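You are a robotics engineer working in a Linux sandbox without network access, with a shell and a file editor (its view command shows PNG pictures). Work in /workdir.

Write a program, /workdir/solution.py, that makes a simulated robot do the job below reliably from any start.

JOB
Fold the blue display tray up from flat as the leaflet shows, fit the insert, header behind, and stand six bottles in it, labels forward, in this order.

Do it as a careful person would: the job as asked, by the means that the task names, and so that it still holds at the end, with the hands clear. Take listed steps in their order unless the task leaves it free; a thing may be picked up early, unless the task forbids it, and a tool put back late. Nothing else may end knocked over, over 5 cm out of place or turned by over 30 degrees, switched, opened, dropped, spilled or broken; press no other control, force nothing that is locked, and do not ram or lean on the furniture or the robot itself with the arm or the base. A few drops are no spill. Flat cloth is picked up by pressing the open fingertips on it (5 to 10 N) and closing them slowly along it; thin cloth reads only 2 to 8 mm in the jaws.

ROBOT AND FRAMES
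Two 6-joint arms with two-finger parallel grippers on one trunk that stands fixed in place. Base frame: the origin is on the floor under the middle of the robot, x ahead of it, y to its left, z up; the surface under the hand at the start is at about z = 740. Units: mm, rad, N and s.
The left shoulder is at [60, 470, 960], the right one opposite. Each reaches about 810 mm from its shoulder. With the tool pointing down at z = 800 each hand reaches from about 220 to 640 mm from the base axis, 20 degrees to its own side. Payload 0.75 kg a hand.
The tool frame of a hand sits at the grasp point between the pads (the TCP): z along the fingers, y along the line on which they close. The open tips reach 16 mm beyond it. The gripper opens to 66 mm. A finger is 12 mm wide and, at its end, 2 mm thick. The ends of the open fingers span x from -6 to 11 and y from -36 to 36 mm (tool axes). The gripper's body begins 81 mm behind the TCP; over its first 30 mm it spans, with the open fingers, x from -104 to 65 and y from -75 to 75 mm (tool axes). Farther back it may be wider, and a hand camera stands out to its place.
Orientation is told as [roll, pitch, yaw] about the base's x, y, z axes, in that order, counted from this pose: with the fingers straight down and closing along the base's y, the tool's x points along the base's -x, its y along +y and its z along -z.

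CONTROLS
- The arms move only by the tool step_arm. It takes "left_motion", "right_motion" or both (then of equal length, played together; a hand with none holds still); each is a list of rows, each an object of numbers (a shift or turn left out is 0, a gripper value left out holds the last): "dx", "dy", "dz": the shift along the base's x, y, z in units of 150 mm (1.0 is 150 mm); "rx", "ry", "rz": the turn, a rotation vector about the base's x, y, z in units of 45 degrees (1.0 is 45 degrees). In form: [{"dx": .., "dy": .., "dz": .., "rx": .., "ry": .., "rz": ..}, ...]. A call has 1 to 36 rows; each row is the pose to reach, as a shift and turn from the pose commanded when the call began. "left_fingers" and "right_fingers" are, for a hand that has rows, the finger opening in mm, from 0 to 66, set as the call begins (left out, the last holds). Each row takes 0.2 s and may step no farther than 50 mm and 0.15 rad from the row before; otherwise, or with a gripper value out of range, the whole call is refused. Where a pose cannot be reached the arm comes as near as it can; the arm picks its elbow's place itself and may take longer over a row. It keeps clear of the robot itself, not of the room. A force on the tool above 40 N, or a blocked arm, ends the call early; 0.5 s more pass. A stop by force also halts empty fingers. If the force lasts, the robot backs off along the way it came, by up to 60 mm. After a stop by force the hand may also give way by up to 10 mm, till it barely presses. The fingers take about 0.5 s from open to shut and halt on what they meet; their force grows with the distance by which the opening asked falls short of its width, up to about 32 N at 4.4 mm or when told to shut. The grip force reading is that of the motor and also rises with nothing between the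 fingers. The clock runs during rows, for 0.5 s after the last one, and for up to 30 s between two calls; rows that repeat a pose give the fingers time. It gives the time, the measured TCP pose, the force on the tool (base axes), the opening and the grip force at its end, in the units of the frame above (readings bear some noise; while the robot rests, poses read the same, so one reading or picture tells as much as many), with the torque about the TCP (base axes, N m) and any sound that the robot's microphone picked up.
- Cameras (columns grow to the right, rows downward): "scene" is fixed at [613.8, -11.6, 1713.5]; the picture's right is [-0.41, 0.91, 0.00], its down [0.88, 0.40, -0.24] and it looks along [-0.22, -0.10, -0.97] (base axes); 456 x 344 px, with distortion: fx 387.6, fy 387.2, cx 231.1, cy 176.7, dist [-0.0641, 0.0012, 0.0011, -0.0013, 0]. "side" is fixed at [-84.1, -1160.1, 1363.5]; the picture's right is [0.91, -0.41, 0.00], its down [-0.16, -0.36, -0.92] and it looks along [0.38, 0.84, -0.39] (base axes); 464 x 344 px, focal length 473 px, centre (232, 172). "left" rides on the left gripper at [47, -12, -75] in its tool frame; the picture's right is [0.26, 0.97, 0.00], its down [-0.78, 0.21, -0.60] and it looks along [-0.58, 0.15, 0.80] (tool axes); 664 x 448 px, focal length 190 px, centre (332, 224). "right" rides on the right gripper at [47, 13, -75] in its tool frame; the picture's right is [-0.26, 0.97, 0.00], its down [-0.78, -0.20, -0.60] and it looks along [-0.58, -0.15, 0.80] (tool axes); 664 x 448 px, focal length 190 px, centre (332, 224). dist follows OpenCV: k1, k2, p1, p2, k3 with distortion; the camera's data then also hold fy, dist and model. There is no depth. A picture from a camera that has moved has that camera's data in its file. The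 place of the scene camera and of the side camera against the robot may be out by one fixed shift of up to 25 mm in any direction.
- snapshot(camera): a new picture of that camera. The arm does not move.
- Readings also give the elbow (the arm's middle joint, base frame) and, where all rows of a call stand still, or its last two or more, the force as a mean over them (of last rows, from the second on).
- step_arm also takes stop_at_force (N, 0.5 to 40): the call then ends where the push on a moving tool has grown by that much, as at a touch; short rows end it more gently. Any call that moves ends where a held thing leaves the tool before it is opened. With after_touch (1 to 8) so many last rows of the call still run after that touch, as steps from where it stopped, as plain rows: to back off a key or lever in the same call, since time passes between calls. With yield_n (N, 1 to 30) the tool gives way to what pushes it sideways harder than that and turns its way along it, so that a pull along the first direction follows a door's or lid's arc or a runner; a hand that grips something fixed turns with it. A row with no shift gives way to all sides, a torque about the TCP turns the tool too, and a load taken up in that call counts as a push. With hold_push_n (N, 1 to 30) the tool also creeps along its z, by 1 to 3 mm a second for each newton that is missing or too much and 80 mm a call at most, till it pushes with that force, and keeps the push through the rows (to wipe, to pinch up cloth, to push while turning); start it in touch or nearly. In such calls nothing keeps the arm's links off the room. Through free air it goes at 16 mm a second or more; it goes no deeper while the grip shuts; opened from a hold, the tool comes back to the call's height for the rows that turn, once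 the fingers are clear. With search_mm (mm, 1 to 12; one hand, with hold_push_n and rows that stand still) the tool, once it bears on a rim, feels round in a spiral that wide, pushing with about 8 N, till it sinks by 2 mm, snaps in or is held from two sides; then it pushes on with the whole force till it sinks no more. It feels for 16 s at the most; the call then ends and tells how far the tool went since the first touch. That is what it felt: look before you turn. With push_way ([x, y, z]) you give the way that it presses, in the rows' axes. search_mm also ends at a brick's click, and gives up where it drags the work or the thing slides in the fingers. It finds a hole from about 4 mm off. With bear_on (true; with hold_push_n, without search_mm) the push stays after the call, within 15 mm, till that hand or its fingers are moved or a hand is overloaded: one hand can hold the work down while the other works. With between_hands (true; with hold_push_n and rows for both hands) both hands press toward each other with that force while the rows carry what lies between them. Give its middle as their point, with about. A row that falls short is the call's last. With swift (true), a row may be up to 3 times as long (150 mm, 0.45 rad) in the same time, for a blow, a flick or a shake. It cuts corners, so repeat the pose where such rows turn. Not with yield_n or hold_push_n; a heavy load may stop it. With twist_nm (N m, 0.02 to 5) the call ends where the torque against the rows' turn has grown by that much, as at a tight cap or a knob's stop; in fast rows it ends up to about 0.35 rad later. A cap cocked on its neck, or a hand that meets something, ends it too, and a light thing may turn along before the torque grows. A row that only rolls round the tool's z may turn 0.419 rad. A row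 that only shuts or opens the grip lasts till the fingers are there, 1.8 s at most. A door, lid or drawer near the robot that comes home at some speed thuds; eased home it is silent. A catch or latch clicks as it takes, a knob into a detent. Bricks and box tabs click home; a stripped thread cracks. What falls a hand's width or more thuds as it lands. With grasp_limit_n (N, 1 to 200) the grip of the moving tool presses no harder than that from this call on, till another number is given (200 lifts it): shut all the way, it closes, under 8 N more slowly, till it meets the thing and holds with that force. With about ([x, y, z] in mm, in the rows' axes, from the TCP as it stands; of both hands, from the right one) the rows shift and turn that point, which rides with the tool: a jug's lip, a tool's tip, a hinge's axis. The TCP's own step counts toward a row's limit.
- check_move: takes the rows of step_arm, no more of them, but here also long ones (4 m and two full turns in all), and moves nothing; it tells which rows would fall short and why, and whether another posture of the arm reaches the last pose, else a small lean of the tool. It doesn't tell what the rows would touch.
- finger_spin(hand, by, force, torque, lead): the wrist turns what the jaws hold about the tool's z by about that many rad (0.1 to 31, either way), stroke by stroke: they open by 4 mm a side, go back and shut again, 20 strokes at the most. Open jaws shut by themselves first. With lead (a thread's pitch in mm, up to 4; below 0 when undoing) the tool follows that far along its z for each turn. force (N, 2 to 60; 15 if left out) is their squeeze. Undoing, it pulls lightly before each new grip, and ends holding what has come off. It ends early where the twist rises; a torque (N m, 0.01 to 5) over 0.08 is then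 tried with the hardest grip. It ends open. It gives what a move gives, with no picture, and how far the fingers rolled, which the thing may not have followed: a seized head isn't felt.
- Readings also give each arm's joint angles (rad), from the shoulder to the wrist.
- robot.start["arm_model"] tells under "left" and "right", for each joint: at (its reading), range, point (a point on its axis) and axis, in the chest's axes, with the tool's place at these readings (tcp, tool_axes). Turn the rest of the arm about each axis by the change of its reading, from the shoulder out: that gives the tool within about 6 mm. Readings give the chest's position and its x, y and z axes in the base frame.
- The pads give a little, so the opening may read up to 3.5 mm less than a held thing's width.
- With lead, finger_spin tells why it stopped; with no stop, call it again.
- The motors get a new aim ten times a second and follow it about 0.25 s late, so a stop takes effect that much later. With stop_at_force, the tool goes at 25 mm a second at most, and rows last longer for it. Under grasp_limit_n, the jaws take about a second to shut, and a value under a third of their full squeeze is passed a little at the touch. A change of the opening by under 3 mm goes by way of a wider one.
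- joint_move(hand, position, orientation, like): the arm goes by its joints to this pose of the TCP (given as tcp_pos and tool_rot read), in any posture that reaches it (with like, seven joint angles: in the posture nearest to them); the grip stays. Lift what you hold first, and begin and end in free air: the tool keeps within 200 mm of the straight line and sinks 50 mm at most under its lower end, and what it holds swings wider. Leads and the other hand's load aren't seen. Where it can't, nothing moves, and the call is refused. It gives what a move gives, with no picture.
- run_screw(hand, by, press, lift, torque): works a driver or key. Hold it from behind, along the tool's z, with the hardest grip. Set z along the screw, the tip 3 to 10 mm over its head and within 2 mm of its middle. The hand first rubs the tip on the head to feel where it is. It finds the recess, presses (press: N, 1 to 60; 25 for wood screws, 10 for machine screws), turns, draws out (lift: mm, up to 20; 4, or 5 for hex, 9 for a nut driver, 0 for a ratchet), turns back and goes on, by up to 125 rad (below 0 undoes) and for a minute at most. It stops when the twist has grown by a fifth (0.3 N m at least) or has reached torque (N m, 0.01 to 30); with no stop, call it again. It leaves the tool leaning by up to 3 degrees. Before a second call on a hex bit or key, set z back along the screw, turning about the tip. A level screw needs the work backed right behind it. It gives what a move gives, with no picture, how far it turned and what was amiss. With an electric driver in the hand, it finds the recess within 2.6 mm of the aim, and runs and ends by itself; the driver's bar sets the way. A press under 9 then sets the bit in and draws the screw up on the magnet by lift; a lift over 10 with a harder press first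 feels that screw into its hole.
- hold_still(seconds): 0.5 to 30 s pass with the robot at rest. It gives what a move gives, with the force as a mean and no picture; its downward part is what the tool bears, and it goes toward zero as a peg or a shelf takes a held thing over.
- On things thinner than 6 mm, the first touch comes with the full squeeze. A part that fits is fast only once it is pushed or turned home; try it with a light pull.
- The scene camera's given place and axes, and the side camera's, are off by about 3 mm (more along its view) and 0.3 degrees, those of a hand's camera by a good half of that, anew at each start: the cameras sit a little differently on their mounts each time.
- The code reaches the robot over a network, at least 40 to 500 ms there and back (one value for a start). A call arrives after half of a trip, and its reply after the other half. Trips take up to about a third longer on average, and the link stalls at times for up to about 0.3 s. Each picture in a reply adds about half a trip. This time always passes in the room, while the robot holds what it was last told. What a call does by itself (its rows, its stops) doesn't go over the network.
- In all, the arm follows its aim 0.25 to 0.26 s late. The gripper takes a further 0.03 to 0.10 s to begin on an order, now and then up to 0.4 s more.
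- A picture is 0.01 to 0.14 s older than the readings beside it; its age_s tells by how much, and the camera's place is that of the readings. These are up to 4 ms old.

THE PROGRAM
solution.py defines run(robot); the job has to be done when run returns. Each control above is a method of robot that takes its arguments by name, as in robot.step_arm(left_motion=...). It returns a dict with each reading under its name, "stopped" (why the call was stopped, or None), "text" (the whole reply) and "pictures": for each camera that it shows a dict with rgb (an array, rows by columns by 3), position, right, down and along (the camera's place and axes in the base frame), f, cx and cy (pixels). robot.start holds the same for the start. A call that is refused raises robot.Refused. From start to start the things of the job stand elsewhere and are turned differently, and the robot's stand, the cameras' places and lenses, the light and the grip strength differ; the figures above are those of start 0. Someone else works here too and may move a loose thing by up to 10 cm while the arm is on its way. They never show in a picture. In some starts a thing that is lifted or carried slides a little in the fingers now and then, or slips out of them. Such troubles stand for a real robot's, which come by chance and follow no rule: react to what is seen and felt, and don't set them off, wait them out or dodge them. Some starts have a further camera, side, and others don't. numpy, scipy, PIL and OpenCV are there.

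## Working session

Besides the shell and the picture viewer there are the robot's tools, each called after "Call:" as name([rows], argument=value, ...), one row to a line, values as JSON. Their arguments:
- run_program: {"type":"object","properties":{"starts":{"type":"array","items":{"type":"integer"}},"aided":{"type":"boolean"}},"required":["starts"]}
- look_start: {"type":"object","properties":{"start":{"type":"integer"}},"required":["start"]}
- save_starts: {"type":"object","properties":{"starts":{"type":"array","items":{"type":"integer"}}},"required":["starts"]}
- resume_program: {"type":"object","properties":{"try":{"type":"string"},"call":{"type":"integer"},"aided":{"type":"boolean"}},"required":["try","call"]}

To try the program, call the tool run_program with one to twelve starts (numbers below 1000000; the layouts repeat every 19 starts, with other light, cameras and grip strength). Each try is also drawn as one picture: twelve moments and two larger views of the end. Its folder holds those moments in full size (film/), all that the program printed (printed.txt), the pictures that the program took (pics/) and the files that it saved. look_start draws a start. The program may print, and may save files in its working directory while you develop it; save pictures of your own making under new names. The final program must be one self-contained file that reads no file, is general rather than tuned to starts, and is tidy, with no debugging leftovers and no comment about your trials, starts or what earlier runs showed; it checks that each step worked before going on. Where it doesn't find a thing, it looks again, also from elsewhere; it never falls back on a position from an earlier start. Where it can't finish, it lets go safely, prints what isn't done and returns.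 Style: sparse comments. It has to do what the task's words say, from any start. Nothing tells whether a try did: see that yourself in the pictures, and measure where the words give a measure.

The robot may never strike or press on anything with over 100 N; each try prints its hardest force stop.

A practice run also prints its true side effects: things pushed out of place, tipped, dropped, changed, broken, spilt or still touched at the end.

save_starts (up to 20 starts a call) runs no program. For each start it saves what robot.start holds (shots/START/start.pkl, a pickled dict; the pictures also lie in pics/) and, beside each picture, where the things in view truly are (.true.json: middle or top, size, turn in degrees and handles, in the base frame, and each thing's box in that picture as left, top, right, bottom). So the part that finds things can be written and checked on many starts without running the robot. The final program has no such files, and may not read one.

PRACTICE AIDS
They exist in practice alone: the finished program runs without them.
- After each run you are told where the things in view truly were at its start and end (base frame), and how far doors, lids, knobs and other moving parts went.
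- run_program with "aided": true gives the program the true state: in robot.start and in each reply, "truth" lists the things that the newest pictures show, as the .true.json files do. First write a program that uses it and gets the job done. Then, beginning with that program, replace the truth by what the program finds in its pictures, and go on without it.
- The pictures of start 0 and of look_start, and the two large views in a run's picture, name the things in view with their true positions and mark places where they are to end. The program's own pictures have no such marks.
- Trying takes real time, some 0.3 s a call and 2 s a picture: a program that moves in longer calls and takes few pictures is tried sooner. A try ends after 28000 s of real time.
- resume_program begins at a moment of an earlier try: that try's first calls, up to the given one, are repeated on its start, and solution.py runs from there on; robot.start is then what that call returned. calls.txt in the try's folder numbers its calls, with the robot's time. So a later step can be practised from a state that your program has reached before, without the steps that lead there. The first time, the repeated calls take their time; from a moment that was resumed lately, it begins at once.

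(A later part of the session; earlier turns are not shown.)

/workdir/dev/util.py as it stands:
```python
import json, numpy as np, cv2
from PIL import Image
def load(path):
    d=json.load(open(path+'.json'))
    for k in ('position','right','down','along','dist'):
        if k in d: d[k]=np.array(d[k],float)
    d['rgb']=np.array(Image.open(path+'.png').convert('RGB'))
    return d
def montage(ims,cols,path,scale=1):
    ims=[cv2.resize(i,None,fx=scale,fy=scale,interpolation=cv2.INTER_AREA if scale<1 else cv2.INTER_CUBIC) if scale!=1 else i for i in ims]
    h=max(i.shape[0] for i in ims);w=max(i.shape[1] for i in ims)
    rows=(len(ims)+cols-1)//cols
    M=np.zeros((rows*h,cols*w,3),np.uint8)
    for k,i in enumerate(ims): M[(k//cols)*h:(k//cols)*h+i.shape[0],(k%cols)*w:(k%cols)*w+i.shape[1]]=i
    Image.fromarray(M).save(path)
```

View /workdir/pics/a.png

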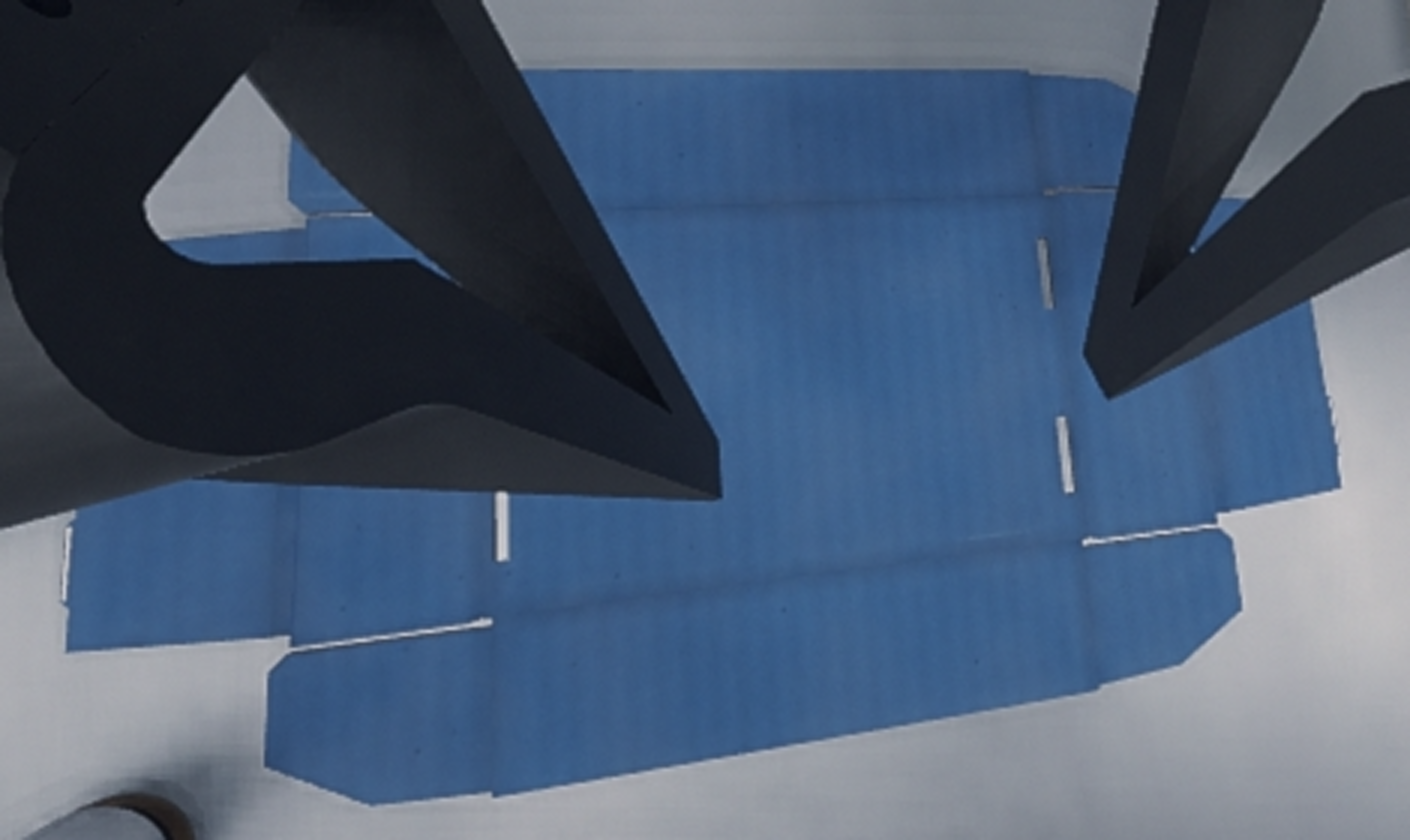

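```bash
cd /workdir; cat > dev/lib0.py <<'E'
import numpy as np, json, pickle, time, os
from scipy.spatial.transform import Rotation as Rot
np.set_printoptions(suppress=True,precision=1,linewidth=160)
R0=np.diag([-1.,1.,-1.])
def rot_of(rpy): return Rot.from_euler('xyz',rpy).as_matrix()@R0
def rpy_of(R): return Rot.from_matrix(R@R0.T).as_euler('xyz')
class Rec:
    def __init__(s,robot):
        s.robot=robot;s.start=robot.start;s.Refused=robot.Refused;s.log=[('start',{},robot.start,None)];s.tag=None
    def __getattr__(s,name):
        f=getattr(s.robot,name)
        def g(**kw):
            r=f(**kw); s.log.append((name,kw,r,s.tag)); return r
        return g
    def save(s): pickle.dump(s.log,open('log.pkl','wb'))
class Arm:
    def __init__(s,robot,side):
        s.r=robot;s.side=side
        s.p=np.array(robot.start[side+'_tcp_pos']);s.R=rot_of(robot.start[side+'_tool_rot'])
    def rows(s,p,R,step=40,astep=0.13,hold=0):
        d=np.array(p,float)-s.p; rv=Rot.from_matrix(R@s.R.T).as_rotvec()
        n=int(max(1,np.ceil(np.linalg.norm(d)/step),np.ceil(np.linalg.norm(rv)/astep)))
        rows=[dict(zip(['dx','dy','dz','rx','ry','rz'],[*(d*k/n/150),*(rv*k/n/(np.pi/4))])) for k in range(1,n+1)]
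        return rows+[rows[-1]]*hold
    def go(s,p,R,fingers=None,step=40,hold=0,**kw):
        a={s.side+'_motion':s.rows(p,R,step=step,hold=hold)}
        if fingers is not None:a[s.side+'_fingers']=fingers
        s.r.tag=(s.side,np.array(p,float),R)
        r=s.r.step_arm(**a,**kw); s.p=np.array(p,float);s.R=R
        extra=[l for l in r['text'].split('\n') if not l.startswith(('left_','right_','time','chest','left joints','right joints'))]
        print(s.side[0],'cmd',s.p,'err',np.array(r[s.side+'_tcp_pos'])-s.p,np.degrees(Rot.from_matrix(rot_of(r[s.side+'_tool_rot'])@R.T).as_rotvec()),'F',r[s.side+'_ft_force'],r['stopped'] or '',*extra)
        return r
E
cat > solution.py <<'E'
import sys; sys.path.insert(0,'/workdir/dev')
from lib0 import *
def run(robot):
    robot=Rec(robot)
    try: main(robot)
    finally: robot.save()
def main(robot):
    rng=np.random.default_rng(0)
    R=Arm(robot,'right');L=Arm(robot,'left')
    L.go([330,400,1000],R0)
    print(robot.check_move(right_motion=R.rows([700,0,900],R0))['text'])
    print(robot.check_move(right_motion=R.rows([400,0,900],R0)))
    robot.snapshot(camera='scene')
    c=np.array([449,-164,741.])
    for arm,home in ((R,[330,-450,1000]),(L,None)):
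        for k in range(16):
            for _ in range(30):
                sg=1 if arm is R else -1
                Rr=rot_of([rng.uniform(-0.2,0.7)*sg,rng.uniform(-0.5,0.4),rng.uniform(-0.9,0.9)+0.5*sg])
                p=c+[rng.uniform(-70,50),rng.uniform(-80,40)*sg,rng.uniform(40,150)]
                if p[1]>-130 and p[2]<880: continue
                ch=robot.check_move(**{arm.side+'_motion':arm.rows(p,Rr)})
                if 'short' not in ch['text']: break
            arm.go(p,Rr,hold=2,fingers=66 if k%4 else 0)
            robot.snapshot(camera=arm.side)
        if home:
            arm.go(arm.p+[0,0,100],arm.R)
            arm.go([560,-200,960],rot_of([0,-1.0,0.0]));robot.snapshot(camera=arm.side)
            arm.go([610,-130,960],rot_of([0,-1.1,0.0]));robot.snapshot(camera=arm.side)
            arm.go(home,R0)
            L.go([400,-100,1000],rot_of([-0.3,0,-0.5]))
E
```

```text
(no output)
```

Call:
run_program(starts=[0], aided=true)

```text
start 0: the program ran to its end; ended at 101 s after 141 calls; force stops 0; side effects: none; picture: runs/003_start0/film.png
truly, at the start (base frame, mm): blue display tray middle [449.0, -164.0, 741.0], turned -97.0 degrees; white display insert middle [513.0, -486.0, 802.0], turned -10.0 degrees; syrup bottle middle [333.0, 90.0, 788.0], turned -47.0 degrees; syrup bottle middle [307.0, 179.0, 788.0], turned -117.0 degrees; syrup bottle middle [365.0, 22.0, 788.0], turned -98.0 degrees; syrup bottle middle [389.0, 241.0, 788.0], turned -47.0 degrees; syrup bottle middle [461.0, 117.0, 788.0], turned -118.0 degrees; syrup bottle middle [585.0, 130.0, 788.0], turned -80.0 degrees; blue display tray front wall middle [367.0, -154.0, 741.0], turned to -0.0 degrees (shut 90.0, open 0.0); blue display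 tray right front ear middle [355.0, -267.0, 741.0], turned to -0.0 degrees (shut 90.0, open 0.0); blue display tray right outer wall middle [435.0, -278.0, 741.0], turned to 0.0 degrees (shut 90.0, open 0.0); blue display tray right wall top middle [431.0, -303.0, 741.0], turned to -0.0 degrees (shut 90.0, open 0.0); blue display tray left front ear middle [383.0, -41.0, 741.0], turned to -0.0 degrees (shut 90.0, open 0.0); blue display tray left inner wall middle [469.0, 0.0, 741.0], turned to -0.0 degrees (shut 90.0, open 0.0); blue display tray right inner wall middle [428.0, -329.0, 741.0], turned to -0.0 degrees (shut 90.0, open 0.0); blue display tray back wall middle [530.0, -174.0, 741.0], turned to -0.0 degrees (shut 90.0, open 0.0)
truly, at the end (base frame, mm): blue display tray middle [448.0, -164.0, 741.0], turned -97.0 degrees; white display insert middle [513.0, -486.0, 802.0], turned -10.0 degrees; syrup bottle middle [333.0, 90.0, 788.0], turned -47.0 degrees; syrup bottle middle [307.0, 179.0, 788.0], turned -117.0 degrees; syrup bottle middle [362.0, 35.0, 788.0], turned -95.0 degrees; syrup bottle middle [389.0, 241.0, 788.0], turned -47.0 degrees; syrup bottle middle [461.0, 117.0, 788.0], turned -118.0 degrees; syrup bottle middle [585.0, 130.0, 788.0], turned -80.0 degrees; blue display tray left outer wall middle [462.0, -50.0, 741.0], turned to 0.0 degrees (shut 90.0, open 0.0); blue display tray left front ear middle [382.0, -41.0, 741.0], turned to 0.0 degrees (shut 90.0, open 0.0); blue display tray left wall top middle [465.0, -24.0, 741.0], turned to 0.0 degrees (shut 90.0, open 0.0); blue display tray left inner wall middle [468.0, 1.0, 741.0], turned to 0.0 degrees (shut 90.0, open 0.0); blue display tray front wall middle [367.0, -154.0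, 741.0], turned to 0.0 degrees (shut 90.0, open 0.0); blue display tray left back ear middle [542.0, -60.0, 741.0], turned to 0.0 degrees (shut 90.0, open 0.0); blue display tray back wall middle [530.0, -174.0, 741.0], turned to -0.0 degrees (shut 90.0, open 0.0); blue display tray right outer wall middle [435.0, -277.0, 741.0], turned to 0.0 degrees (shut 90.0, open 0.0)
truly, parts that move: blue display tray front wall turns from 90 (shut) to 0 (open) degrees: -0 at the start, -0 to -0 on the way, 0 at the end; blue display tray right front ear turns from 90 (shut) to 0 (open) degrees: -0 at the start, -0 to -0 on the way, -0 at the end; blue display tray right outer wall turns from 90 (shut) to 0 (open) degrees: 0 at the start, 0 to 0 on the way, 0 at the end; blue display tray right wall top turns from 90 (shut) to 0 (open) degrees: -0 at the start, -0 to -0 on the way, -0 at the end; blue display tray left front ear turns from 90 (shut) to 0 (open) degrees: -0 at the start, -0 to -0 on the way, 0 at the end; blue display tray left inner wall turns from 90 (shut) to 0 (open) degrees: -0 at the start, -0 to -0 on the way, 0 at the end; blue display tray right inner wall turns from 90 (shut) to 0 (open) degrees: -0 at the start, -0 to -0 on the way, -0 at the end; blue display tray back wall turns from 90 (shut) to 0 (open) degrees: -0 at the start, -0 to -0 on the way, -0 at the end
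.5, -2.6] 
r cmd [ 448.6 -208.2  854.9] err [-5.4 -7.7 -9.8] [-1.   1.1 -0. ] F [-0.1, 0.5, -2.8] 
r cmd [ 391.7 -168.5  883. ] err [ 0.6 -4.2  1. ] [ 0.2  0.1 -0.8] F [-4.8, -3.4, -0.9] 
r cmd [ 430.  -169.6  890.5] err [-2.2 -0.8  1.3] [ 0.1  0.1 -0.7] F [-5.4, -4.1, 0.9] 
r cmd [ 438.7 -180.5  867.4] err [-1.   0.4  2.3] [ 0.4  0.6 -0.6] F [1.0, 1.7, 1.1] 
r cmd [ 490.8 -230.2  861.2] err [-3.1 -3.9  0.8] [ 0.8  1.4 -0.3] F [-4.6, -2.0, -0.2] 
r cmd [ 482.6 -126.3  886.3] err [  0.4  -3.  -10.6] [-1.3  0.7 -0.5] F [4.5, 2.7, -2.2] 
r cmd [ 482.6 -126.3  986.3] err [  0.4  -1.6 -15.2] [-1.2  1.6 -0.8] F [-0.5, -1.0, -3.2] 
r cmd [ 560. -200.  960.] err [ 2.  -1.7  2.6] [ 0.2 -0.2  0.4] F [1.1, 0.9, 1.8] 
r cmd [ 610. -130.  960.] err [-2.6 -3.4 -6.3] [-0.6  0.5  0.4] F [-3.0, -3.2, 0.1] 
r cmd [ 330. -450. 1000.] err [1.4 3.6 3.4] [ 0.6 -0.5  0.3] F [3.0, 0.4, 1.1] 
l cmd [ 400. -100. 1000.] err [-11.3  90.   -0.9] [ 2.7 -0.4  5.4] F [-3.6, 4.0, 0.5]  left hand out of reach, approached as far as the arm can: row 11 (row 11: the arm is stretched; short by 13.0 mm and 0.017 rad)
l cmd [ 386.9 -185.   788.3] err [-15.9  93.9  -2.4] [2.6 1.9 5.3] F [-0.6, 1.5, 1.6] 
l cmd [ 450.3 -185.8  797. ] err [-14.9  93.9  -5. ] [3.2 1.9 5.2] F [-2.9, 2.6, 1.0] 
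l cmd [ 387.7 -144.   862.9] err [-13.8  95.  -17.7] [4.3 1.8 5.3] F [1.3, -2.3, -2.2] 
l cmd [ 470.9 -193.8  795. ] err [-16.3  92.9  -6.9] [2.7 2.9 5.3] F [-5.4, 6.8, 1.1] 
l cmd [ 434.2 -144.9  867.9] err [-12.8  94.3 -18.8] [3.1 1.8 6. ] F [4.0, -4.6, -1.0] 
l cmd [ 392.5 -132.8  781. ] err [-14.2  94.6  -3.2] [ 1.7 -0.7  5.8] F [-3.9, 6.0, 0.0] 
l cmd [ 495.9 -144.4  863.9] err [-18.3  92.  -20.4] [3.2 3.5 5. ] F [-1.1, 1.6, -1.1] 
l cmd [ 387.8 -141.1  828.1] err [-13.4  95.5 -15.7] [1.7 1.5 5.9] F [3.8, -4.9, -1.4] 
l cmd [ 394.3 -171.1  811.8] err [-17.9  92.6  -4. ] [3.1 0.8 4.8] F [-4.5, 6.0, 0.8] 
l cmd [ 391.9 -138.3  824.4] err [-14.7  96.8 -13.5] [2.2 1.1 5.7] F [0.4, 1.1, -1.0] 
l cmd [ 426.6 -108.3  884.2] err [-18.4  93.5 -14.2] [2.  2.4 5.2] F [-0.9, 0.4, -1.5] 
l cmd [ 399.4 -153.3  839.9] err [-13.3  95.2  -4.5] [1.7 0.5 5.4] F [-2.9, 5.9, 0.4] 
l cmd [ 441.4 -139.5  812.5] err [-14.6  95.1  -4.1] [3.7 1.3 5.6] F [-5.2, 6.9, 1.0] 
l cmd [ 457.3 -113.8  883.8] err [-14.9  94.  -21.6] [4.2 2.2 5.2] F [2.5, -1.8, -1.6] 
l cmd [ 470.5 -157.7  816.7] err [-12.2  93.8  -2.8] [-0.4 -0.4  5.8] F [-2.9, 4.6, 1.4] 
l cmd [ 450.3 -170.7  797.2] err [-16.1  92.   -3.4] [2.7 1.7 5.3] F [-0.6, 0.9, 1.8]
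```

```bash
cd /workdir; head -12 runs/003_start0/printed.txt | cut -c1-900; cat > dev/kin.py <<'E'
import numpy as np
from scipy.spatial.transform import Rotation as Rot
SH={'left':np.array([60.,470,960]),'right':np.array([60.,-470,960])}
def Rz(a): c,s=np.cos(a),np.sin(a); return np.array([[c,-s,0],[s,c,0],[0,0,1.]])
def Ry(a): c,s=np.cos(a),np.sin(a); return np.array([[c,0,s],[0,1.,0],[-s,0,c]])
def Rx(a): c,s=np.cos(a),np.sin(a); return np.array([[1.,0,0],[0,c,-s],[0,s,c]])
LT=199.8
def qs(side,j):
    j=np.array(j)[[0,1,3,4,5,6]]
    return j*([-1,1,1,-1,1,-1] if side=='left' else 1)
def fk(side,q,full=False):
    R1=Rz(q[0]);R2=R1@Ry(q[1]);E=SH[side]+R2@[60,0,300.];R3=R2@Ry(q[2]);W=E+R3[:,2]*300
    R4=R3@Rz(q[3]);R5=R4@Ry(q[4]);R=R5@Rz(q[5]);p=W+R[:,2]*LT
    if not full: return p,R
    ax=np.array([[0,0,1.],R1[:,1],R1[:,1],R3[:,2],R4[:,1],R5[:,2]]);pt=np.array([SH[side],SH[side],E,W,W,W])
    J=np.vstack([np.cross(ax,p-pt).T,ax.T])
    return p,R,J,ax,pt
def ik(side,p,R,near=None):
    W=np.array(p)-R[:,2]*LT-SH[side];q0=np.arctan2(W[1],W[0]);r=np.hypot(W[0],W[1]);d=np.linalg.norm(W);a=np.hypot(60,300)
    c=(d*d-a*a-300**2)/(2*a*300)
    if abs(c)>1: return None
    e=np.arccos(c);off=np.arctan2(60,300)
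    q1=np.arctan2(r,W[2])-np.arctan2(300*np.sin(e),a+300*np.cos(e))-off;q2=e+off
    M=(Rz(q0)@Ry(q1+q2)).T@R
    q4=np.arccos(np.clip(M[2,2],-1,1));q3=np.arctan2(M[1,2],M[0,2]);q5=np.arctan2(M[2,1],-M[2,0])
    q=np.array([q0,q1,q2,q3,q4,q5])
    if near is not None:
        w=lambda x:(x+np.pi)%(2*np.pi)-np.pi
        alt=np.array([q0,q1,q2,w(q3+np.pi),-q4,w(q5+np.pi)])
        if np.abs(alt-near).sum()<np.abs(q-near).sum(): q=alt
    return q
E
cat > dev/an1.py <<'E'
import sys; sys.path.insert(0,'/workdir/dev')
from lib0 import *; from kin import *
log=pickle.load(open(sys.argv[1]+'/log.pkl','rb'))
prev=None
np.set_printoptions(precision=1)
for name,kw,r,tag in log:
    if name!='step_arm' or tag[0]!='right': continue
    s=tag[0];q=qs(s,r[s+'_joint angles']);p,R,J,ax,pt=fk(s,q,True)
    pr=np.array(r[s+'_tcp_pos']);Rr=rot_of(r[s+'_tool_rot'])
    qr=ik(s,pr,Rr,q);qc=ik(s,tag[1],tag[2],q)
    J[:3]/=1000
    tau=J.T@np.r_[r[s+'_ft_force'],r[s+'_ft_torque']]
    print((p-pr),'dq',np.round((qc-prev)*10) if prev is not None else '', 'err mrad',((qr-qc)*1000).round(),'tau',(tau*10).round())
    prev=qc
E
python3 dev/an1.py runs/003_start0
```

```text
l cmd [ 330.  400. 1000.] err [ 1.3 -1.5  2.7] [-0.5  0.2  0.2] F [2.0, -1.1, 0.4] 
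right hand would fall short: row 4, 5, 6, 7, 8, 9, 10 (row 4: the arm is stretched; short by 6.0 mm and 0.0 rad; no clear posture reaches the last pose from here)
{'stopped': None, 'text': 'every row is in reach', 'every row is in reach': '', 'truth': [{'name': 'blue display tray', 'centre': [449.0, -164.0, 741.0], 'size': [181.0, 117.0, 2.0], 'yaw': -97.0, 'tilt': 0, 'foot_top_z': [740.0, 742.0]}, {'name': 'white display insert', 'centre': [513.0, -486.0, 802.0], 'size': [166.0, 111.0, 125.0], 'yaw': -10.0, 'tilt': 0, 'foot_top_z': [740.0, 865.0]}, {'name': 'syrup bottle', 'centre': [333.0, 90.0, 788.0], 'size': [35.0, 35.0, 96.0], 'yaw': -47.0, 'tilt': 0, 'foot_top_z': [740.0, 836.0]}, {'name': 'syrup bottle', 'centre': [307.0, 179.0, 788.0], 'size': [35.0, 35.0, 96.0], 'yaw': -117.0, 'tilt': 0, 'foot_top_z': [740.0, 836.0]}, {'name': 'syrup bottle', 'centre': [365.0, 22.0, 788.0], 'size': [35.0, 35.0, 96.0], 'yaw': -98.0, 'tilt': 0, 'foot_top_z': [740.0, 836.0]}, {'name': 'syrup bottle', 'centre': [389.0, 241.0, 788.0], 'size': [35.0, 35.0, 96.
r cmd [ 381.  -146.4  881.4] err [ 1.3 -2.9  5.7] [-0.  -0.8 -0.4] F [0.8, -0.4, 1.0] 
r cmd [ 491.2 -146.1  781.3] err [-5.1 -0.7 -0.3] [ 0.4  1.  -0.6] F [-6.1, -3.9, 1.9] 
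r cmd [ 400.1 -140.4  840.6] err [-3.8 -0.6 -5.9] [0.1 1.7 0.3] F [3.9, 2.2, -2.9] 
r cmd [ 393.9 -163.5  852.2] err [-2.3 -5.3  0.9] [-0.4 -0.4  0.3] F [-2.7, -3.8, 0.0] 
r cmd [ 496.7 -161.7  852.6] err [-5.3  0.2 -1.2] [-0.   2.1 -0. ] F [-6.6, -2.7, 0.5] 
r cmd [ 465.6 -181.   815.1] err [-2.2 -4.  -7.3] [-0.2  0.8 -0.3] F [4.2, 1.3, -2.5] 
r cmd [ 421.9 -175.4  816.4] err [-2.2 -3.7  1.7] [ 0.5  1.7 -1. ] F [-4.8, -3.0, -0.3] 
r cmd [ 485.8 -216.7  849.6] err [-4.5  0.6 -7.6] [-0.   1.   0.6] F [3.7, 2.0, -2.0] 
r cmd [ 407.7 -138.8  787.4] err [-3.5 -4.3  0.8] [ 0.6  0.8 -0.3] F [-3.5, -3.7, 0.5] 
[-0.2  0.4 -0.1] dq  err mrad [ -1. -17.   5. -24.   4.  22.] tau [-4. -4. -4. -1. -0.  0.]
[ 0.   0.3 -0.2] dq [ -3.   8. -11.   5.   9. -13.] err mrad [ -2. -13.  32.  16.  -8.  -0.] tau [ 2.  2. 16. -1. 14.  0.]
[0.3 0.3 0.2] dq [ -0.  -5.   8.   6.  -5. -11.] err mrad [-3. 18. -3.  6. 19. -1.] tau [-5.  8. -9.  1. -9. -0.]
[ 0.3  0.  -0.2] dq [  3.  -1.  -0. -10.  -0.  23.] err mrad [ -1. -16.  24. -12.  -7.   2.] tau [-4.  4. 16. -1.  9. -0.]
[ 0.9 -0.1  0.1] dq [ -3.   5.  -8.   4.   7. -21.] err mrad [ -1.  12. -10.  17.  31.   7.] tau [ 8.  5. 16.  0. 13.  1.]
[ 0.3  0.8 -0.2] dq [  0.  -4.   9.   1. -10.  12.] err mrad [ -7.  10.  10.  13.  -3. -12.] tau [-6.  7. -8. -0. -6. -0.]
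[ 0.1  0.  -0.7] dq [ 1.  3. -7. -5. 10. -9.] err mrad [-14.  -4.   7.  24.  14.  -6.] tau [ 2.  9. 17.  1. 10.  1.]
[ 0.6  0.3 -0.3] dq [-3. -3.  5.  4. -7.  4.] err mrad [  2.  12.   8.  12.   0. -16.] tau [-1.  5. -9.  0. -7. -0.]
[-0.2  0.1 -1. ] dq [ 4.  3. -4. -6.  5.  1.] err mrad [ -8. -18.  32.  17. -13.  -9.] tau [-2.  6. 16.  1. 10.  1.]
[ 0.4  0.5 -0. ] dq [-3. -3.  6.  3. -9.  1.] err mrad [ -4.   8.   8.  42.   7. -47.] tau [ 1.  6. -9.  0. -5. -0.]
[ 0.2  0.2 -0.5] dq [ 1. -2.  0. -4.  2. 11.] err mrad [-6.  6. 24. -2. -4. -4.] tau [ 2. 12.  7.  1.  0. -0.]
[-0.4  0.2 -0.3] dq [ 0.  3. -6.  4. 10. -6.] err mrad [-10. -11.  16.   4.  -7.   2.] tau [ 3.  8. 18. -1. 10.  0.]
[ 0.2 -0.  -0.3] dq [-1.  1. -2.  1.  1. -3.] err mrad [ -1. -13.  19.   6.  -8.   8.] tau [ 0. -0. 14. -1. 13.  1.]
[ 0.4 -0.1 -0.2] dq [-2. -0.  2.  4. -2. -8.] err mrad [-3. -3.  4. 12.  5.  6.] tau [ 3. -6. -7.  4. -2.  1.]
[ 0.3  0.1 -0.9] dq [ 1.  0. -2. -5.  0.  3.] err mrad [-13.  -6.  12.  21.  11. -13.] tau [ 2.  6. 14.  0. 10. -0.]
[-0.4  0.7 -0.4] dq [-0. -2.  4.  7. -5.  9.] err mrad [ -0.  16.   1. -18.  -8.  17.] tau [-3.  7. -9.  1. -9. -1.]
[-0.   0.4 -0.4] dq [ 0. -1. -1. -1.  2.  2.] err mrad [  0.  21.   8. -10.  -7.  15.] tau [-3. 16. 12. -5.  1. -0.]
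[ 0.3  0.4 -0.4] dq [  2.  -1.   4. -20.  -6.   9.] err mrad [ -8.  -5.   1.  -4. -13.  -5.] tau [  2. -10. -11.  -2.  -2.   0.]
[ 0.2  0.3 -0.1] dq [ 1.  3. -4.  0.  1. -0.] err mrad [ -3.  -6.  28. -13. -11.  10.] tau [-7. -0.  9.  2.  6. -0.]
[0.6 0.2 0.2] dq [ -7.  -9.   7.  13.   7. -15.] err mrad [ 5. -3. -8. 11.  2. -2.] tau [  0.  -2. -11.  -0.  -6.   0.]
```

```bash
cd /workdir; python3 - <<'E'
import sys; sys.path.insert(0,'dev')
from util import *
import pickle
log=pickle.load(open('runs/003_start0/log.pkl','rb'))
ims=[cv2.rotate(list(r['pictures'].values())[0]['rgb'],cv2.ROTATE_180) for n,k,r,t in log if n=='snapshot']
montage([ims[i] for i in (1,2,4,7,10,13,17,18,23)],3,'pics/a.png',1)
E
```

```text
(no output)
```

View /workdir/pics/a.png

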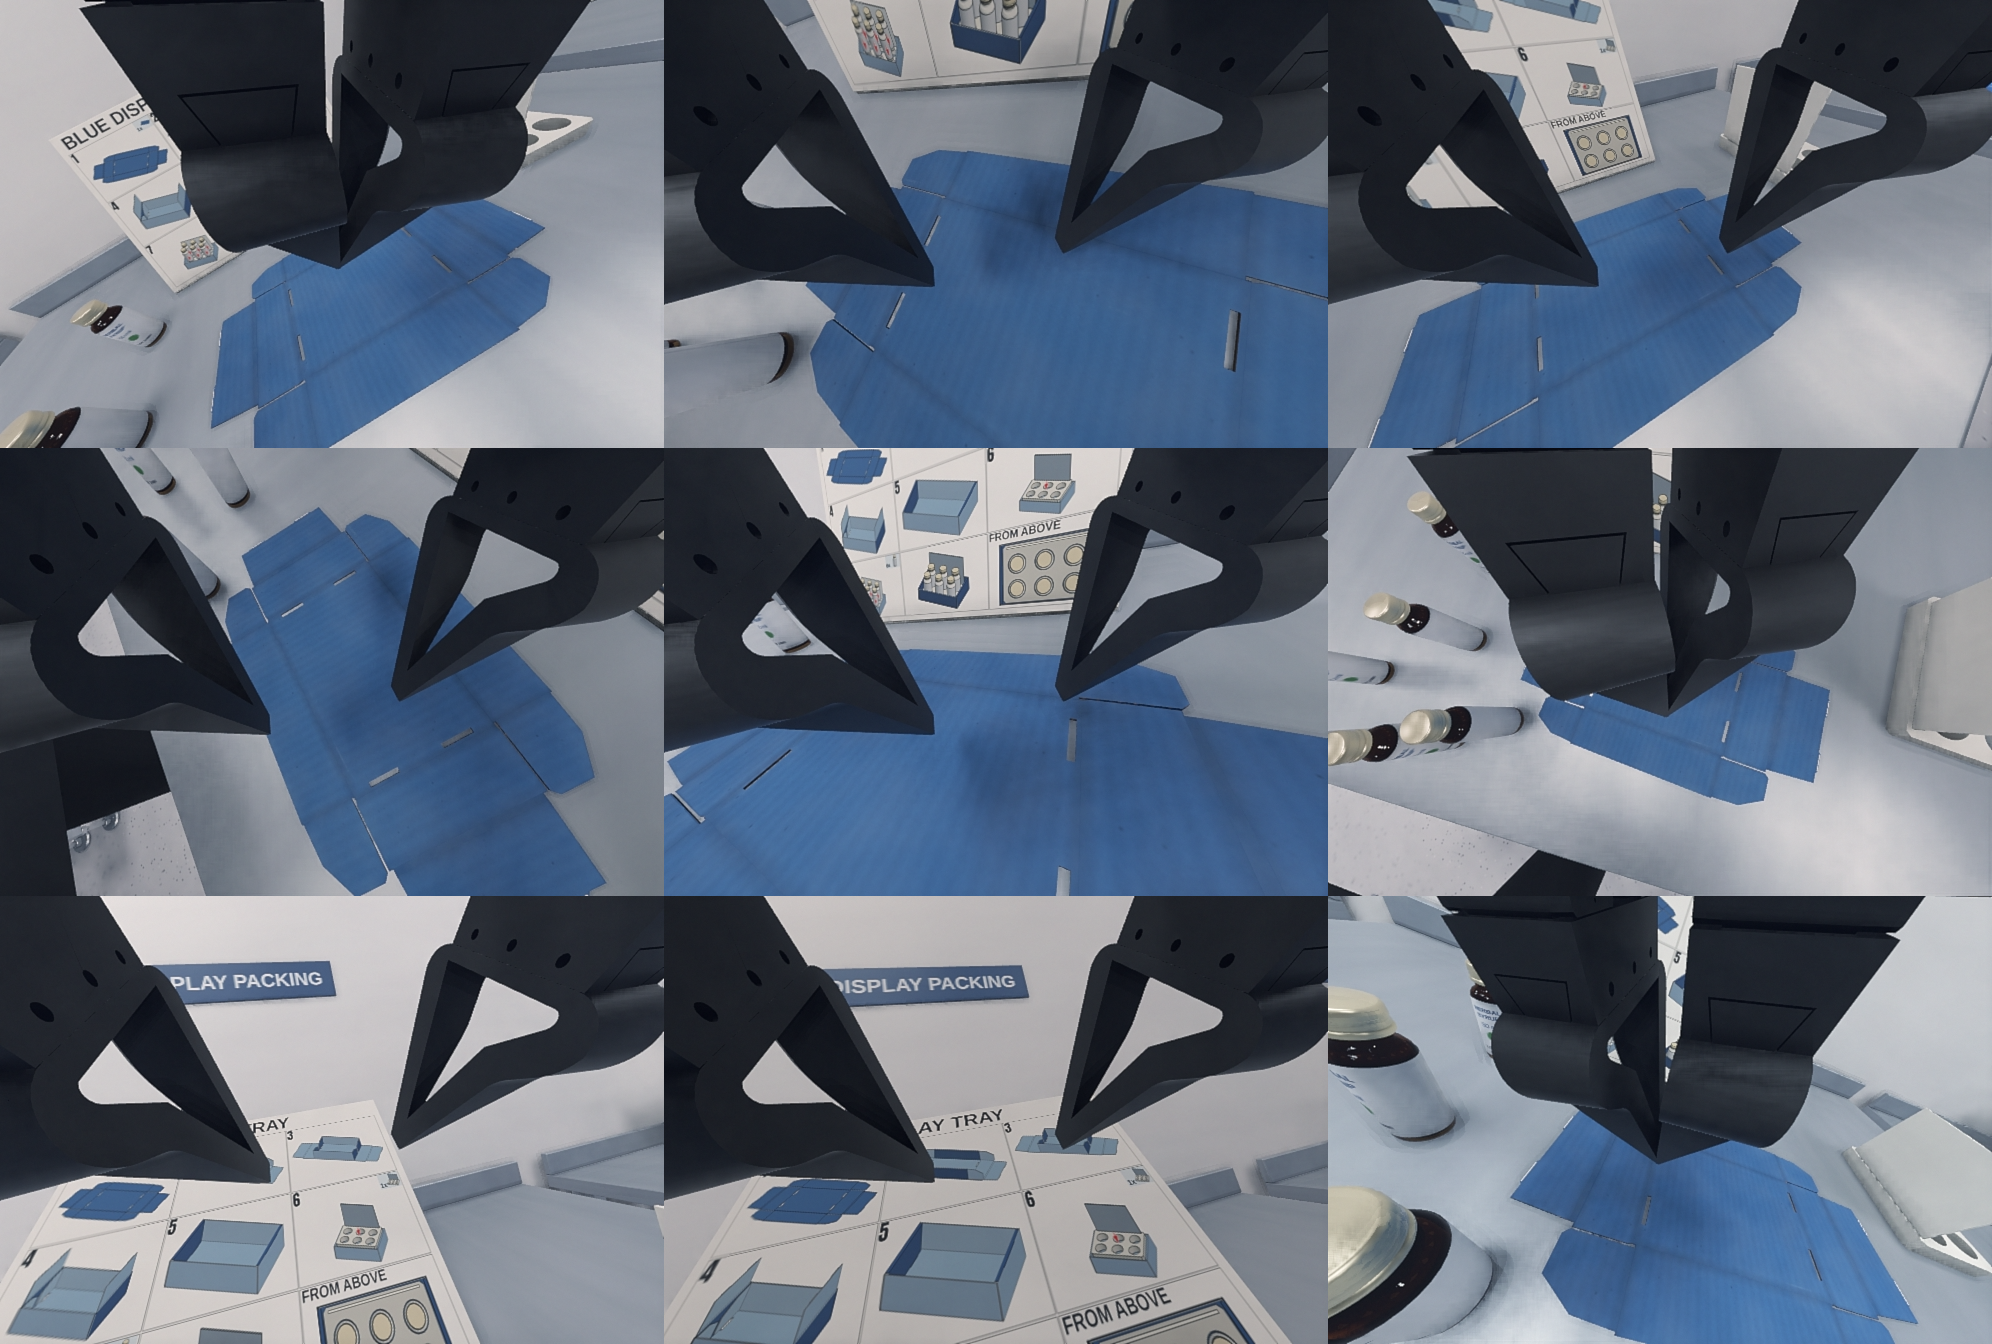

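```bash
cd /workdir; cat > dev/vis0.py <<'E'
import numpy as np, cv2
from scipy.spatial.transform import Rotation as Rot
from scipy.ndimage import map_coordinates
Q=[(0,106.2),(89,106.2),(89,104.7),(123,104.7),(138.5,92),(138.5,65),(135.5,61),(90,61),(90,58.5),(138,58.5),(138,56.5),(189,56.5),(189,0)]
def outline(Q):
    q=np.array(Q,float)
    segs=[];ids=[]
    for sx in(1,-1):
        for sy in (1,-1):
            for i in range(len(q)-1):
                a,b=q[i]*[sx,sy],q[i+1]*[sx,sy]
                if sx*sy<0:a,b=b,a
                segs.append((a,b));ids.append(i)
    return segs,ids
def samples(Q,step=4,skip=(1,6,7,8,9)):
    P=[];N=[];I=[]
    for (a,b),i in zip(*outline(Q)):
        if i in skip: continue
        L=np.linalg.norm(b-a);t=(b-a)/L
        for u in np.arange(2,L-1.5,step): P.append(np.r_[a+t*u,0]);N.append([-t[1],t[0],0]);I.append(i)
    return np.array(P),np.array(N),np.array(I)
def proj(pic,Rc,pc,X):
    Y=(X-pc)@Rc;z=np.maximum(Y[:,2],1e-3);x,y=Y[:,0]/z,Y[:,1]/z
    if 'dist' in pic:
        k1,k2,p1,p2,k3=pic['dist'];r=x*x+y*y;g=1+r*(k1+r*(k2+r*k3))
        x,y=x*g+2*p1*x*y+p2*(r+2*x*x),y*g+p1*(r+2*y*y)+2*p2*x*y
    return np.c_[pic['f']*x+pic['cx'],pic.get('fy',pic['f'])*y+pic['cy']]
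def camR(pic): 
    U,_,V=np.linalg.svd(np.c_[pic['right'],pic['down'],pic['along']]);return U@V
def fit(pic,Rc,pc,P,N,off=-0.5,ranges=(30,20,12,8,5,4,3,3)):
    im=cv2.GaussianBlur(pic['rgb'].astype(np.float32),(0,0),0.6)
    blue=(im[...,2]-im[...,0])/(im[...,2]+im[...,0]+20);red=im[...,0];val=im.max(2)
    H,W=blue.shape
    for rg in ranges:
        u=proj(pic,Rc,pc,P)+off;u2=proj(pic,Rc,pc,P+np.cross(N,[0,0,1])*0.5)+off;t=u2-u;t/=np.linalg.norm(t,axis=1)[:,None]+1e-9
        n=np.c_[t[:,1],-t[:,0]];n*=np.sign(((proj(pic,Rc,pc,P+N*.5)+off-u)*n).sum(1))[:,None]
        s=np.arange(-rg-3,rg+3.1,0.5);G=u[:,None]+n[:,None]*s[None,:,None]
        smp=lambda I:map_coordinates(I,[G[...,1],G[...,0]],order=1,cval=0)
        b,r,v=smp(blue),smp(red),smp(val)
        ok=(b[:,:-12]>0.2)&(b[:,12:]<0.13)&(v[:,12:]>75)&(v[:,:-12]>60)
        g=(r[:,7:-5]-r[:,5:-7])*ok
        k=g.argmax(1);gm=g.max(1);i=np.arange(len(P))
        gg=r[:,7:-5]-r[:,5:-7];kk=np.clip(k,1,gg.shape[1]-2);a,c,d=gg[i,kk-1],gg[i,kk],gg[i,kk+1]
        d=s[k+6]+0.5*np.clip(0.5*(a-d)/np.minimum(a-2*c+d,-1e-3),-1,1)
        m=(gm>6)&(((P-pc)@Rc)[:,2]>20)
        if m.sum()<20: return None
        tgt=u[m]+n[m]*d[m,None]
        for it in range(4):
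            res=lambda x:((proj(pic,Rot.from_rotvec(x[3:]).as_matrix()@Rc,pc+x[:3],P[m])+off-tgt)*n[m]).sum(1)
            r0=res(np.zeros(6));J=np.array([(res(e)-r0)/h for e,h in zip(np.diag([.01]*3+[1e-5]*3),[.01]*3+[1e-5]*3)]).T
            w=1/(1+(r0/(rg/5))**2)
            A=J.T@(J*w[:,None])+np.diag([1e-3]*3+[50]*3)
            x=-np.linalg.solve(A,J.T@(w*r0));Rc=Rot.from_rotvec(x[3:]).as_matrix()@Rc;pc=pc+x[:3]
    mm=((proj(pic,Rc,pc,P[m]+N[m]*.1)-proj(pic,Rc,pc,P[m]))*n[m]).sum(1)*10
    top=((pc-P[m])*N[m]).sum(1)<0
    return Rc,pc,m,r0,mm,top,np.sqrt(np.diag(np.linalg.inv(A)))
E
cat > dev/an2.py <<'E'
import sys; sys.path.insert(0,'/workdir/dev')
from lib0 import *; from kin import *; from vis0 import *; from util import *
log=pickle.load(open('runs/003_start0/log.pkl','rb'))
T=Rz(np.radians(-97));c=np.array([448.7,-164,741.7])
P,N,I=samples(Q)
acc=[];ims=[]
for k,(name,kw,r,tag) in enumerate(log):
    if name=='step_arm': last=r
    if name!='snapshot' or kw['camera']=='scene': continue
    s=kw['camera'];pic=r['pictures'][s];Rc0=camR(pic);pc0=pic['position']
    o=fit(pic,T.T@Rc0,T.T@(pc0-c),P,N)
    if o is None: print('none');continue
    Rc,pc,m,r0,mm,top,sd=o
    Rw=T@Rc;pw=T@pc+c;dR=Rw@Rc0.T
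    tcp=np.array(last[s+'_tcp_pos']);tt=pw+dR@(tcp-pc0)
    Rr=rot_of(last[s+'_tool_rot']);q=qs(s,last[s+'_joint angles']);qr=ik(s,tcp,Rr,q);qt=ik(s,tt,dR@Rr,q)
    print(s[0],m.sum(),'%.2f'%np.median(abs(r0)),'tcp',tt-tcp,'rot',np.degrees(Rot.from_matrix(dR).as_rotvec()),'dq',((qt-qr)*1000).round() if qt is not None else None,'q',qr)
    if np.median(abs(r0))<0.5: acc.append(np.c_[I[m],-r0/mm,top,mm])
A=np.vstack(acc)
for i in np.unique(A[:,0]): print(i,Q[int(i)],[ '%.2f'%np.median(A[(A[:,0]==i)&(A[:,2]==t),1]) for t in (0,1)])
print(camR(pic).T@Rr, Rr.T@(pc0-tcp))
E
python3 dev/an2.py
```

```text
r 159 0.31 tcp [  4.4 -15.1  -6.9] rot [-0.9  1.4  0.9] dq [ -45.    1.   16.   67.    4. -111.] q [ 0.8  0.2  2.  -0.2  0.5  1.2]
r 93 0.40 tcp [ 3.3 -8.5 -4.9] rot [0.9 3.1 2.8] dq [-25.  62. -93.  19.  96. -54.] q [ 0.5  1.   0.9  0.4  1.4 -0.1]
r 104 0.30 tcp [-3.6 -3.9  0.4] rot [1.7 1.  2.8] dq [-18.  14.  -8.  11.  57. -55.] q [ 0.5  0.6  1.8  0.9  1.  -1.2]
r 166 0.32 tcp [ 2.2 -7.  -4.8] rot [-2.2  1.3  0.6] dq [-11.  21. -19.  -8.  39. -20.] q [ 0.8  0.4  1.7 -0.1  0.9  1.2]
r 59 0.11 tcp [  30.9   25.1 -106. ] rot [ 4.2 36.6  2. ] dq None q [ 0.5  0.9  0.9  0.4  1.6 -1. ]
r 86 0.15 tcp [  6.4 -12.9  -8.8] rot [1.8 3.1 4. ] dq [ -67.   44.  -42.  108.   98. -191.] q [0.5 0.5 1.8 0.5 0.5 0.3]
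r 171 0.51 tcp [-0.1 -9.5  0.7] rot [-0.6  2.5  1.2] dq [-17.  12. -13.   1.  44. -40.] q [ 0.7  0.8  1.1  0.1  1.6 -0.6]
r 118 0.32 tcp [ 1.8 -6.9 -8.3] rot [1.3 1.6 2.9] dq [ -33.   33.  -20.   48.   43. -101.] q [ 0.4  0.5  1.7  0.4  0.8 -0.2]
r 100 0.23 tcp [ 2.2 -1.8 -2.3] rot [-2.5  2.   0.8] dq [ -3.  43. -66.  -5.  75. -26.] q [ 0.8  0.8  1.3 -0.2  1.3 -0.1]
r 81 0.30 tcp [  4.9  -0.6 -10.1] rot [-0.1  1.3  2.8] dq [ -19.   41.  -39.   62.   30. -115.] q [ 0.5  0.5  1.8  0.2  0.4 -0.1]
r 134 0.42 tcp [ 7.3 -0.2 -3.5] rot [-3.1  2.8 -0.5] dq [ -3.  52. -87.   9. 107. -22.] q [ 0.6  0.4  1.9 -0.2  0.6  1. ]
r 180 0.28 tcp [-1.  -4.8 -2. ] rot [-1.3  1.4  1.2] dq [ -2.  16. -14. -11.  34. -17.] q [0.7 0.6 1.3 0.1 1.6 0.4]
r 152 0.47 tcp [-1.4  8.4 -4.7] rot [-4.   1.9  2.1] dq [  32.   83. -129.  -35.  108.   28.] q [0.6 0.7 1.1 0.2 1.7 0.1]
r 158 0.31 tcp [-2.9 -8.6  1.4] rot [1.  1.4 2.1] dq [-17.   5.  -1.   4.  43. -42.] q [ 0.4  0.7  1.3  0.6  1.5 -0.7]
r 175 0.28 tcp [ 4.  -2.8 -2.8] rot [-0.7  3.6  1.2] dq [ -12.   68. -105.    7.  102.  -24.] q [ 0.5  0.7  1.1  0.1  1.5 -0.4]
r 184 0.29 tcp [-1.7 -2.5 -2. ] rot [0.5 1.  2.5] dq [-11.  19. -22.   5.  50. -32.] q [0.5 0.6 1.5 0.8 1.  0.5]
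none
none
l 113 0.16 tcp [ 0.6  5.8 -3.5] rot [ 2.4 -3.7 -6.4] dq [ -2.  -9.  28.  35. -11. 106.] q [-1.1  1.   1.  -0.1  0.8 -1.4]
l 152 0.20 tcp [-3.9 -4.7 -7.5] rot [ 2.6 -5.  -5.7] dq [ -24.   62. -122.   90.   61.   35.] q [-0.8  1.2  0.6 -0.6  1.  -0.3]
l 164 0.36 tcp [ 0.3 -1.1 -0.8] rot [ 3.4 -3.5 -5.6] dq [-22.  26. -52.  72.  47.  59.] q [-1.   0.9  0.9 -0.1  1.1 -1.4]
l 112 0.53 tcp [ 0.5 -8.8 -1.9] rot [ 5.4 -3.2 -3.8] dq None q [-0.9  1.2  0.6 -0.2  0.9 -1.2]
l 130 0.38 tcp [-0.5  2.9 -5.8] rot [ 2.7 -4.2 -5.9] dq [-13.  -4.  26.  58. -21.  82.] q [-0.9  0.9  1.  -0.1  0.9 -0.8]
l 136 0.20 tcp [ 1.8 -4.5  1.1] rot [ 3.1 -2.4 -6.3] dq [-18.  44. -93.  55.  71.  78.] q [-1.   1.   0.9  0.   1.1 -0.7]
l 122 0.34 tcp [  9.6 -11.9   4.4] rot [ 6.2  1.3 -4.4] dq None q [-0.9  1.   0.8 -0.1  0.9 -1.3]
l 174 0.36 tcp [-4.2 -6.3  4.6] rot [ 3.9 -2.2 -5.5] dq [-22.  24. -81.  79.  98.  22.] q [-1.   0.8  1.3 -0.3  0.6 -0.1]
l 134 0.36 tcp [ 0.2  3.6 -7.5] rot [ 1.8 -4.5 -6.4] dq [-10.   4.   8.  53.  -7.  96.] q [-1.   1.   0.9 -0.3  0.9 -0.5]
l 130 0.39 tcp [-0.1 -9.3  5.1] rot [ 5.2 -2.9 -4.2] dq [ -28.   55. -118.   53.  109.   74.] q [-1.1  0.9  1.1  0.4  0.9 -1.7]
l 212 0.30 tcp [-4.3 -1.2 -6.2] rot [ 2.9 -4.8 -6.4] dq [-21.  10. -13.  76.   8.  67.] q [-0.8  0.7  1.3 -0.5  0.7  0.1]
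l 159 0.28 tcp [ 1.9 -1.6  1.3] rot [ 3.9 -3.5 -5.6] dq [-15.  20. -39.  60.  38.  79.] q [-1.1  0.9  1.   0.2  0.9 -1.2]
l 131 0.39 tcp [-0.7  3.3 -6.7] rot [ 2.2 -4.  -5.8] dq [-14.  -0.  13.  59.  -9.  80.] q [-0.9  1.   0.8 -0.3  1.1 -0.8]
l 149 0.53 tcp [ 4.  -5.3  6.2] rot [ 4.9 -0.9 -4.8] dq [ -17.  166. -356.   59.  252.   42.] q [-0.9  0.9  0.8 -0.1  1.2 -1. ]
l 85 0.32 tcp [ -5.1 -11.5  13.1] rot [ 6.  -1.3 -4.4] dq [ -30.  157. -362.   10.  253.  152.] q [-1.   1.1  0.7  0.4  1.  -0.7]
l 158 0.24 tcp [-2.1  0.4 -6.9] rot [ 2.4 -4.7 -5.9] dq [-16.  20. -35.  69.  23.  71.] q [-0.8  1.1  0.7 -0.5  1.  -0.2]
0.0 (0, 106.2) ['0.03', '0.10']
2.0 (89, 104.7) ['-0.77', '-0.68']
3.0 (123, 104.7) ['-1.50', '-2.20']
4.0 (138.5, 92) ['0.49', '2.34']
5.0 (138.5, 65) ['-0.08', '0.82']
10.0 (138, 56.5) ['-0.08', '-0.14']
11.0 (189, 56.5) ['0.03', '-0.06']
[[ 0.3  1.   0. ]
 [-0.8  0.2 -0.6]
 [-0.6  0.2  0.8]] [ 48.2 -12.5 -73.8]
```

```bash
cd /workdir; cat > dev/an3.py <<'E'
import sys; sys.path.insert(0,'/workdir/dev')
from lib0 import *; from kin import *; from vis0 import *; from util import *
log=pickle.load(open('runs/003_start0/log.pkl','rb'))
T=Rz(np.radians(-97));c=np.array([448.7,-164,741.7])
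P,N,I=samples(Q,skip=(1,3,4,6,7,8,9))
S=7
xs=np.arange(70,200,1/S);ys=np.arange(0,115,1/S);X,Y=np.meshgrid(xs,ys)
num=0;den=0
for k,(name,kw,r,tag) in enumerate(log):
    if name!='snapshot' or kw['camera']=='scene': continue
    s=kw['camera'];pic=r['pictures'][s];Rc0=camR(pic);pc0=pic['position']
    o=fit(pic,T.T@Rc0,T.T@(pc0-c),P,N)
    if o is None or o[2].sum()<90: continue
    Rc,pc=o[:2]
    for sx in(1,-1):
      for sy in (1,-1):
        W=np.c_[X.ravel()*sx,Y.ravel()*sy,X.ravel()*0];u=(proj(pic,Rc,pc,W)-.5).astype(np.float32).reshape(*X.shape,2)
        im=cv2.remap(pic['rgb'],u[...,0],u[...,1],cv2.INTER_CUBIC).astype(float)
        d=np.linalg.norm(W-pc,axis=1).reshape(X.shape);w=(pc[2]/d)**6/d**3*(cv2.erode(im.max(2),np.ones((9,9)))>70)*(((W-pc)@Rc)[:,2]>10).reshape(X.shape)
        num=num+im*w[...,None];den=den+w
out=(num/(den[...,None]+1e-20)).astype(np.uint8).copy()
for x in range(70,200,10): cv2.line(out,((x-70)*S,0),((x-70)*S,out.shape[0]),(255,255,0),1);cv2.putText(out,str(x),((x-70)*S+2,12),0,.45,(255,0,0))
for y in range(0,115,10): cv2.line(out,(0,y*S),(out.shape[1],y*S),(255,255,0),1);cv2.putText(out,str(y),(2,y*S-2),0,.45,(255,0,0))
Image.fromarray(out).save('pics/a.png')
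E
python3 dev/an3.py
```

```text
(no output)
```

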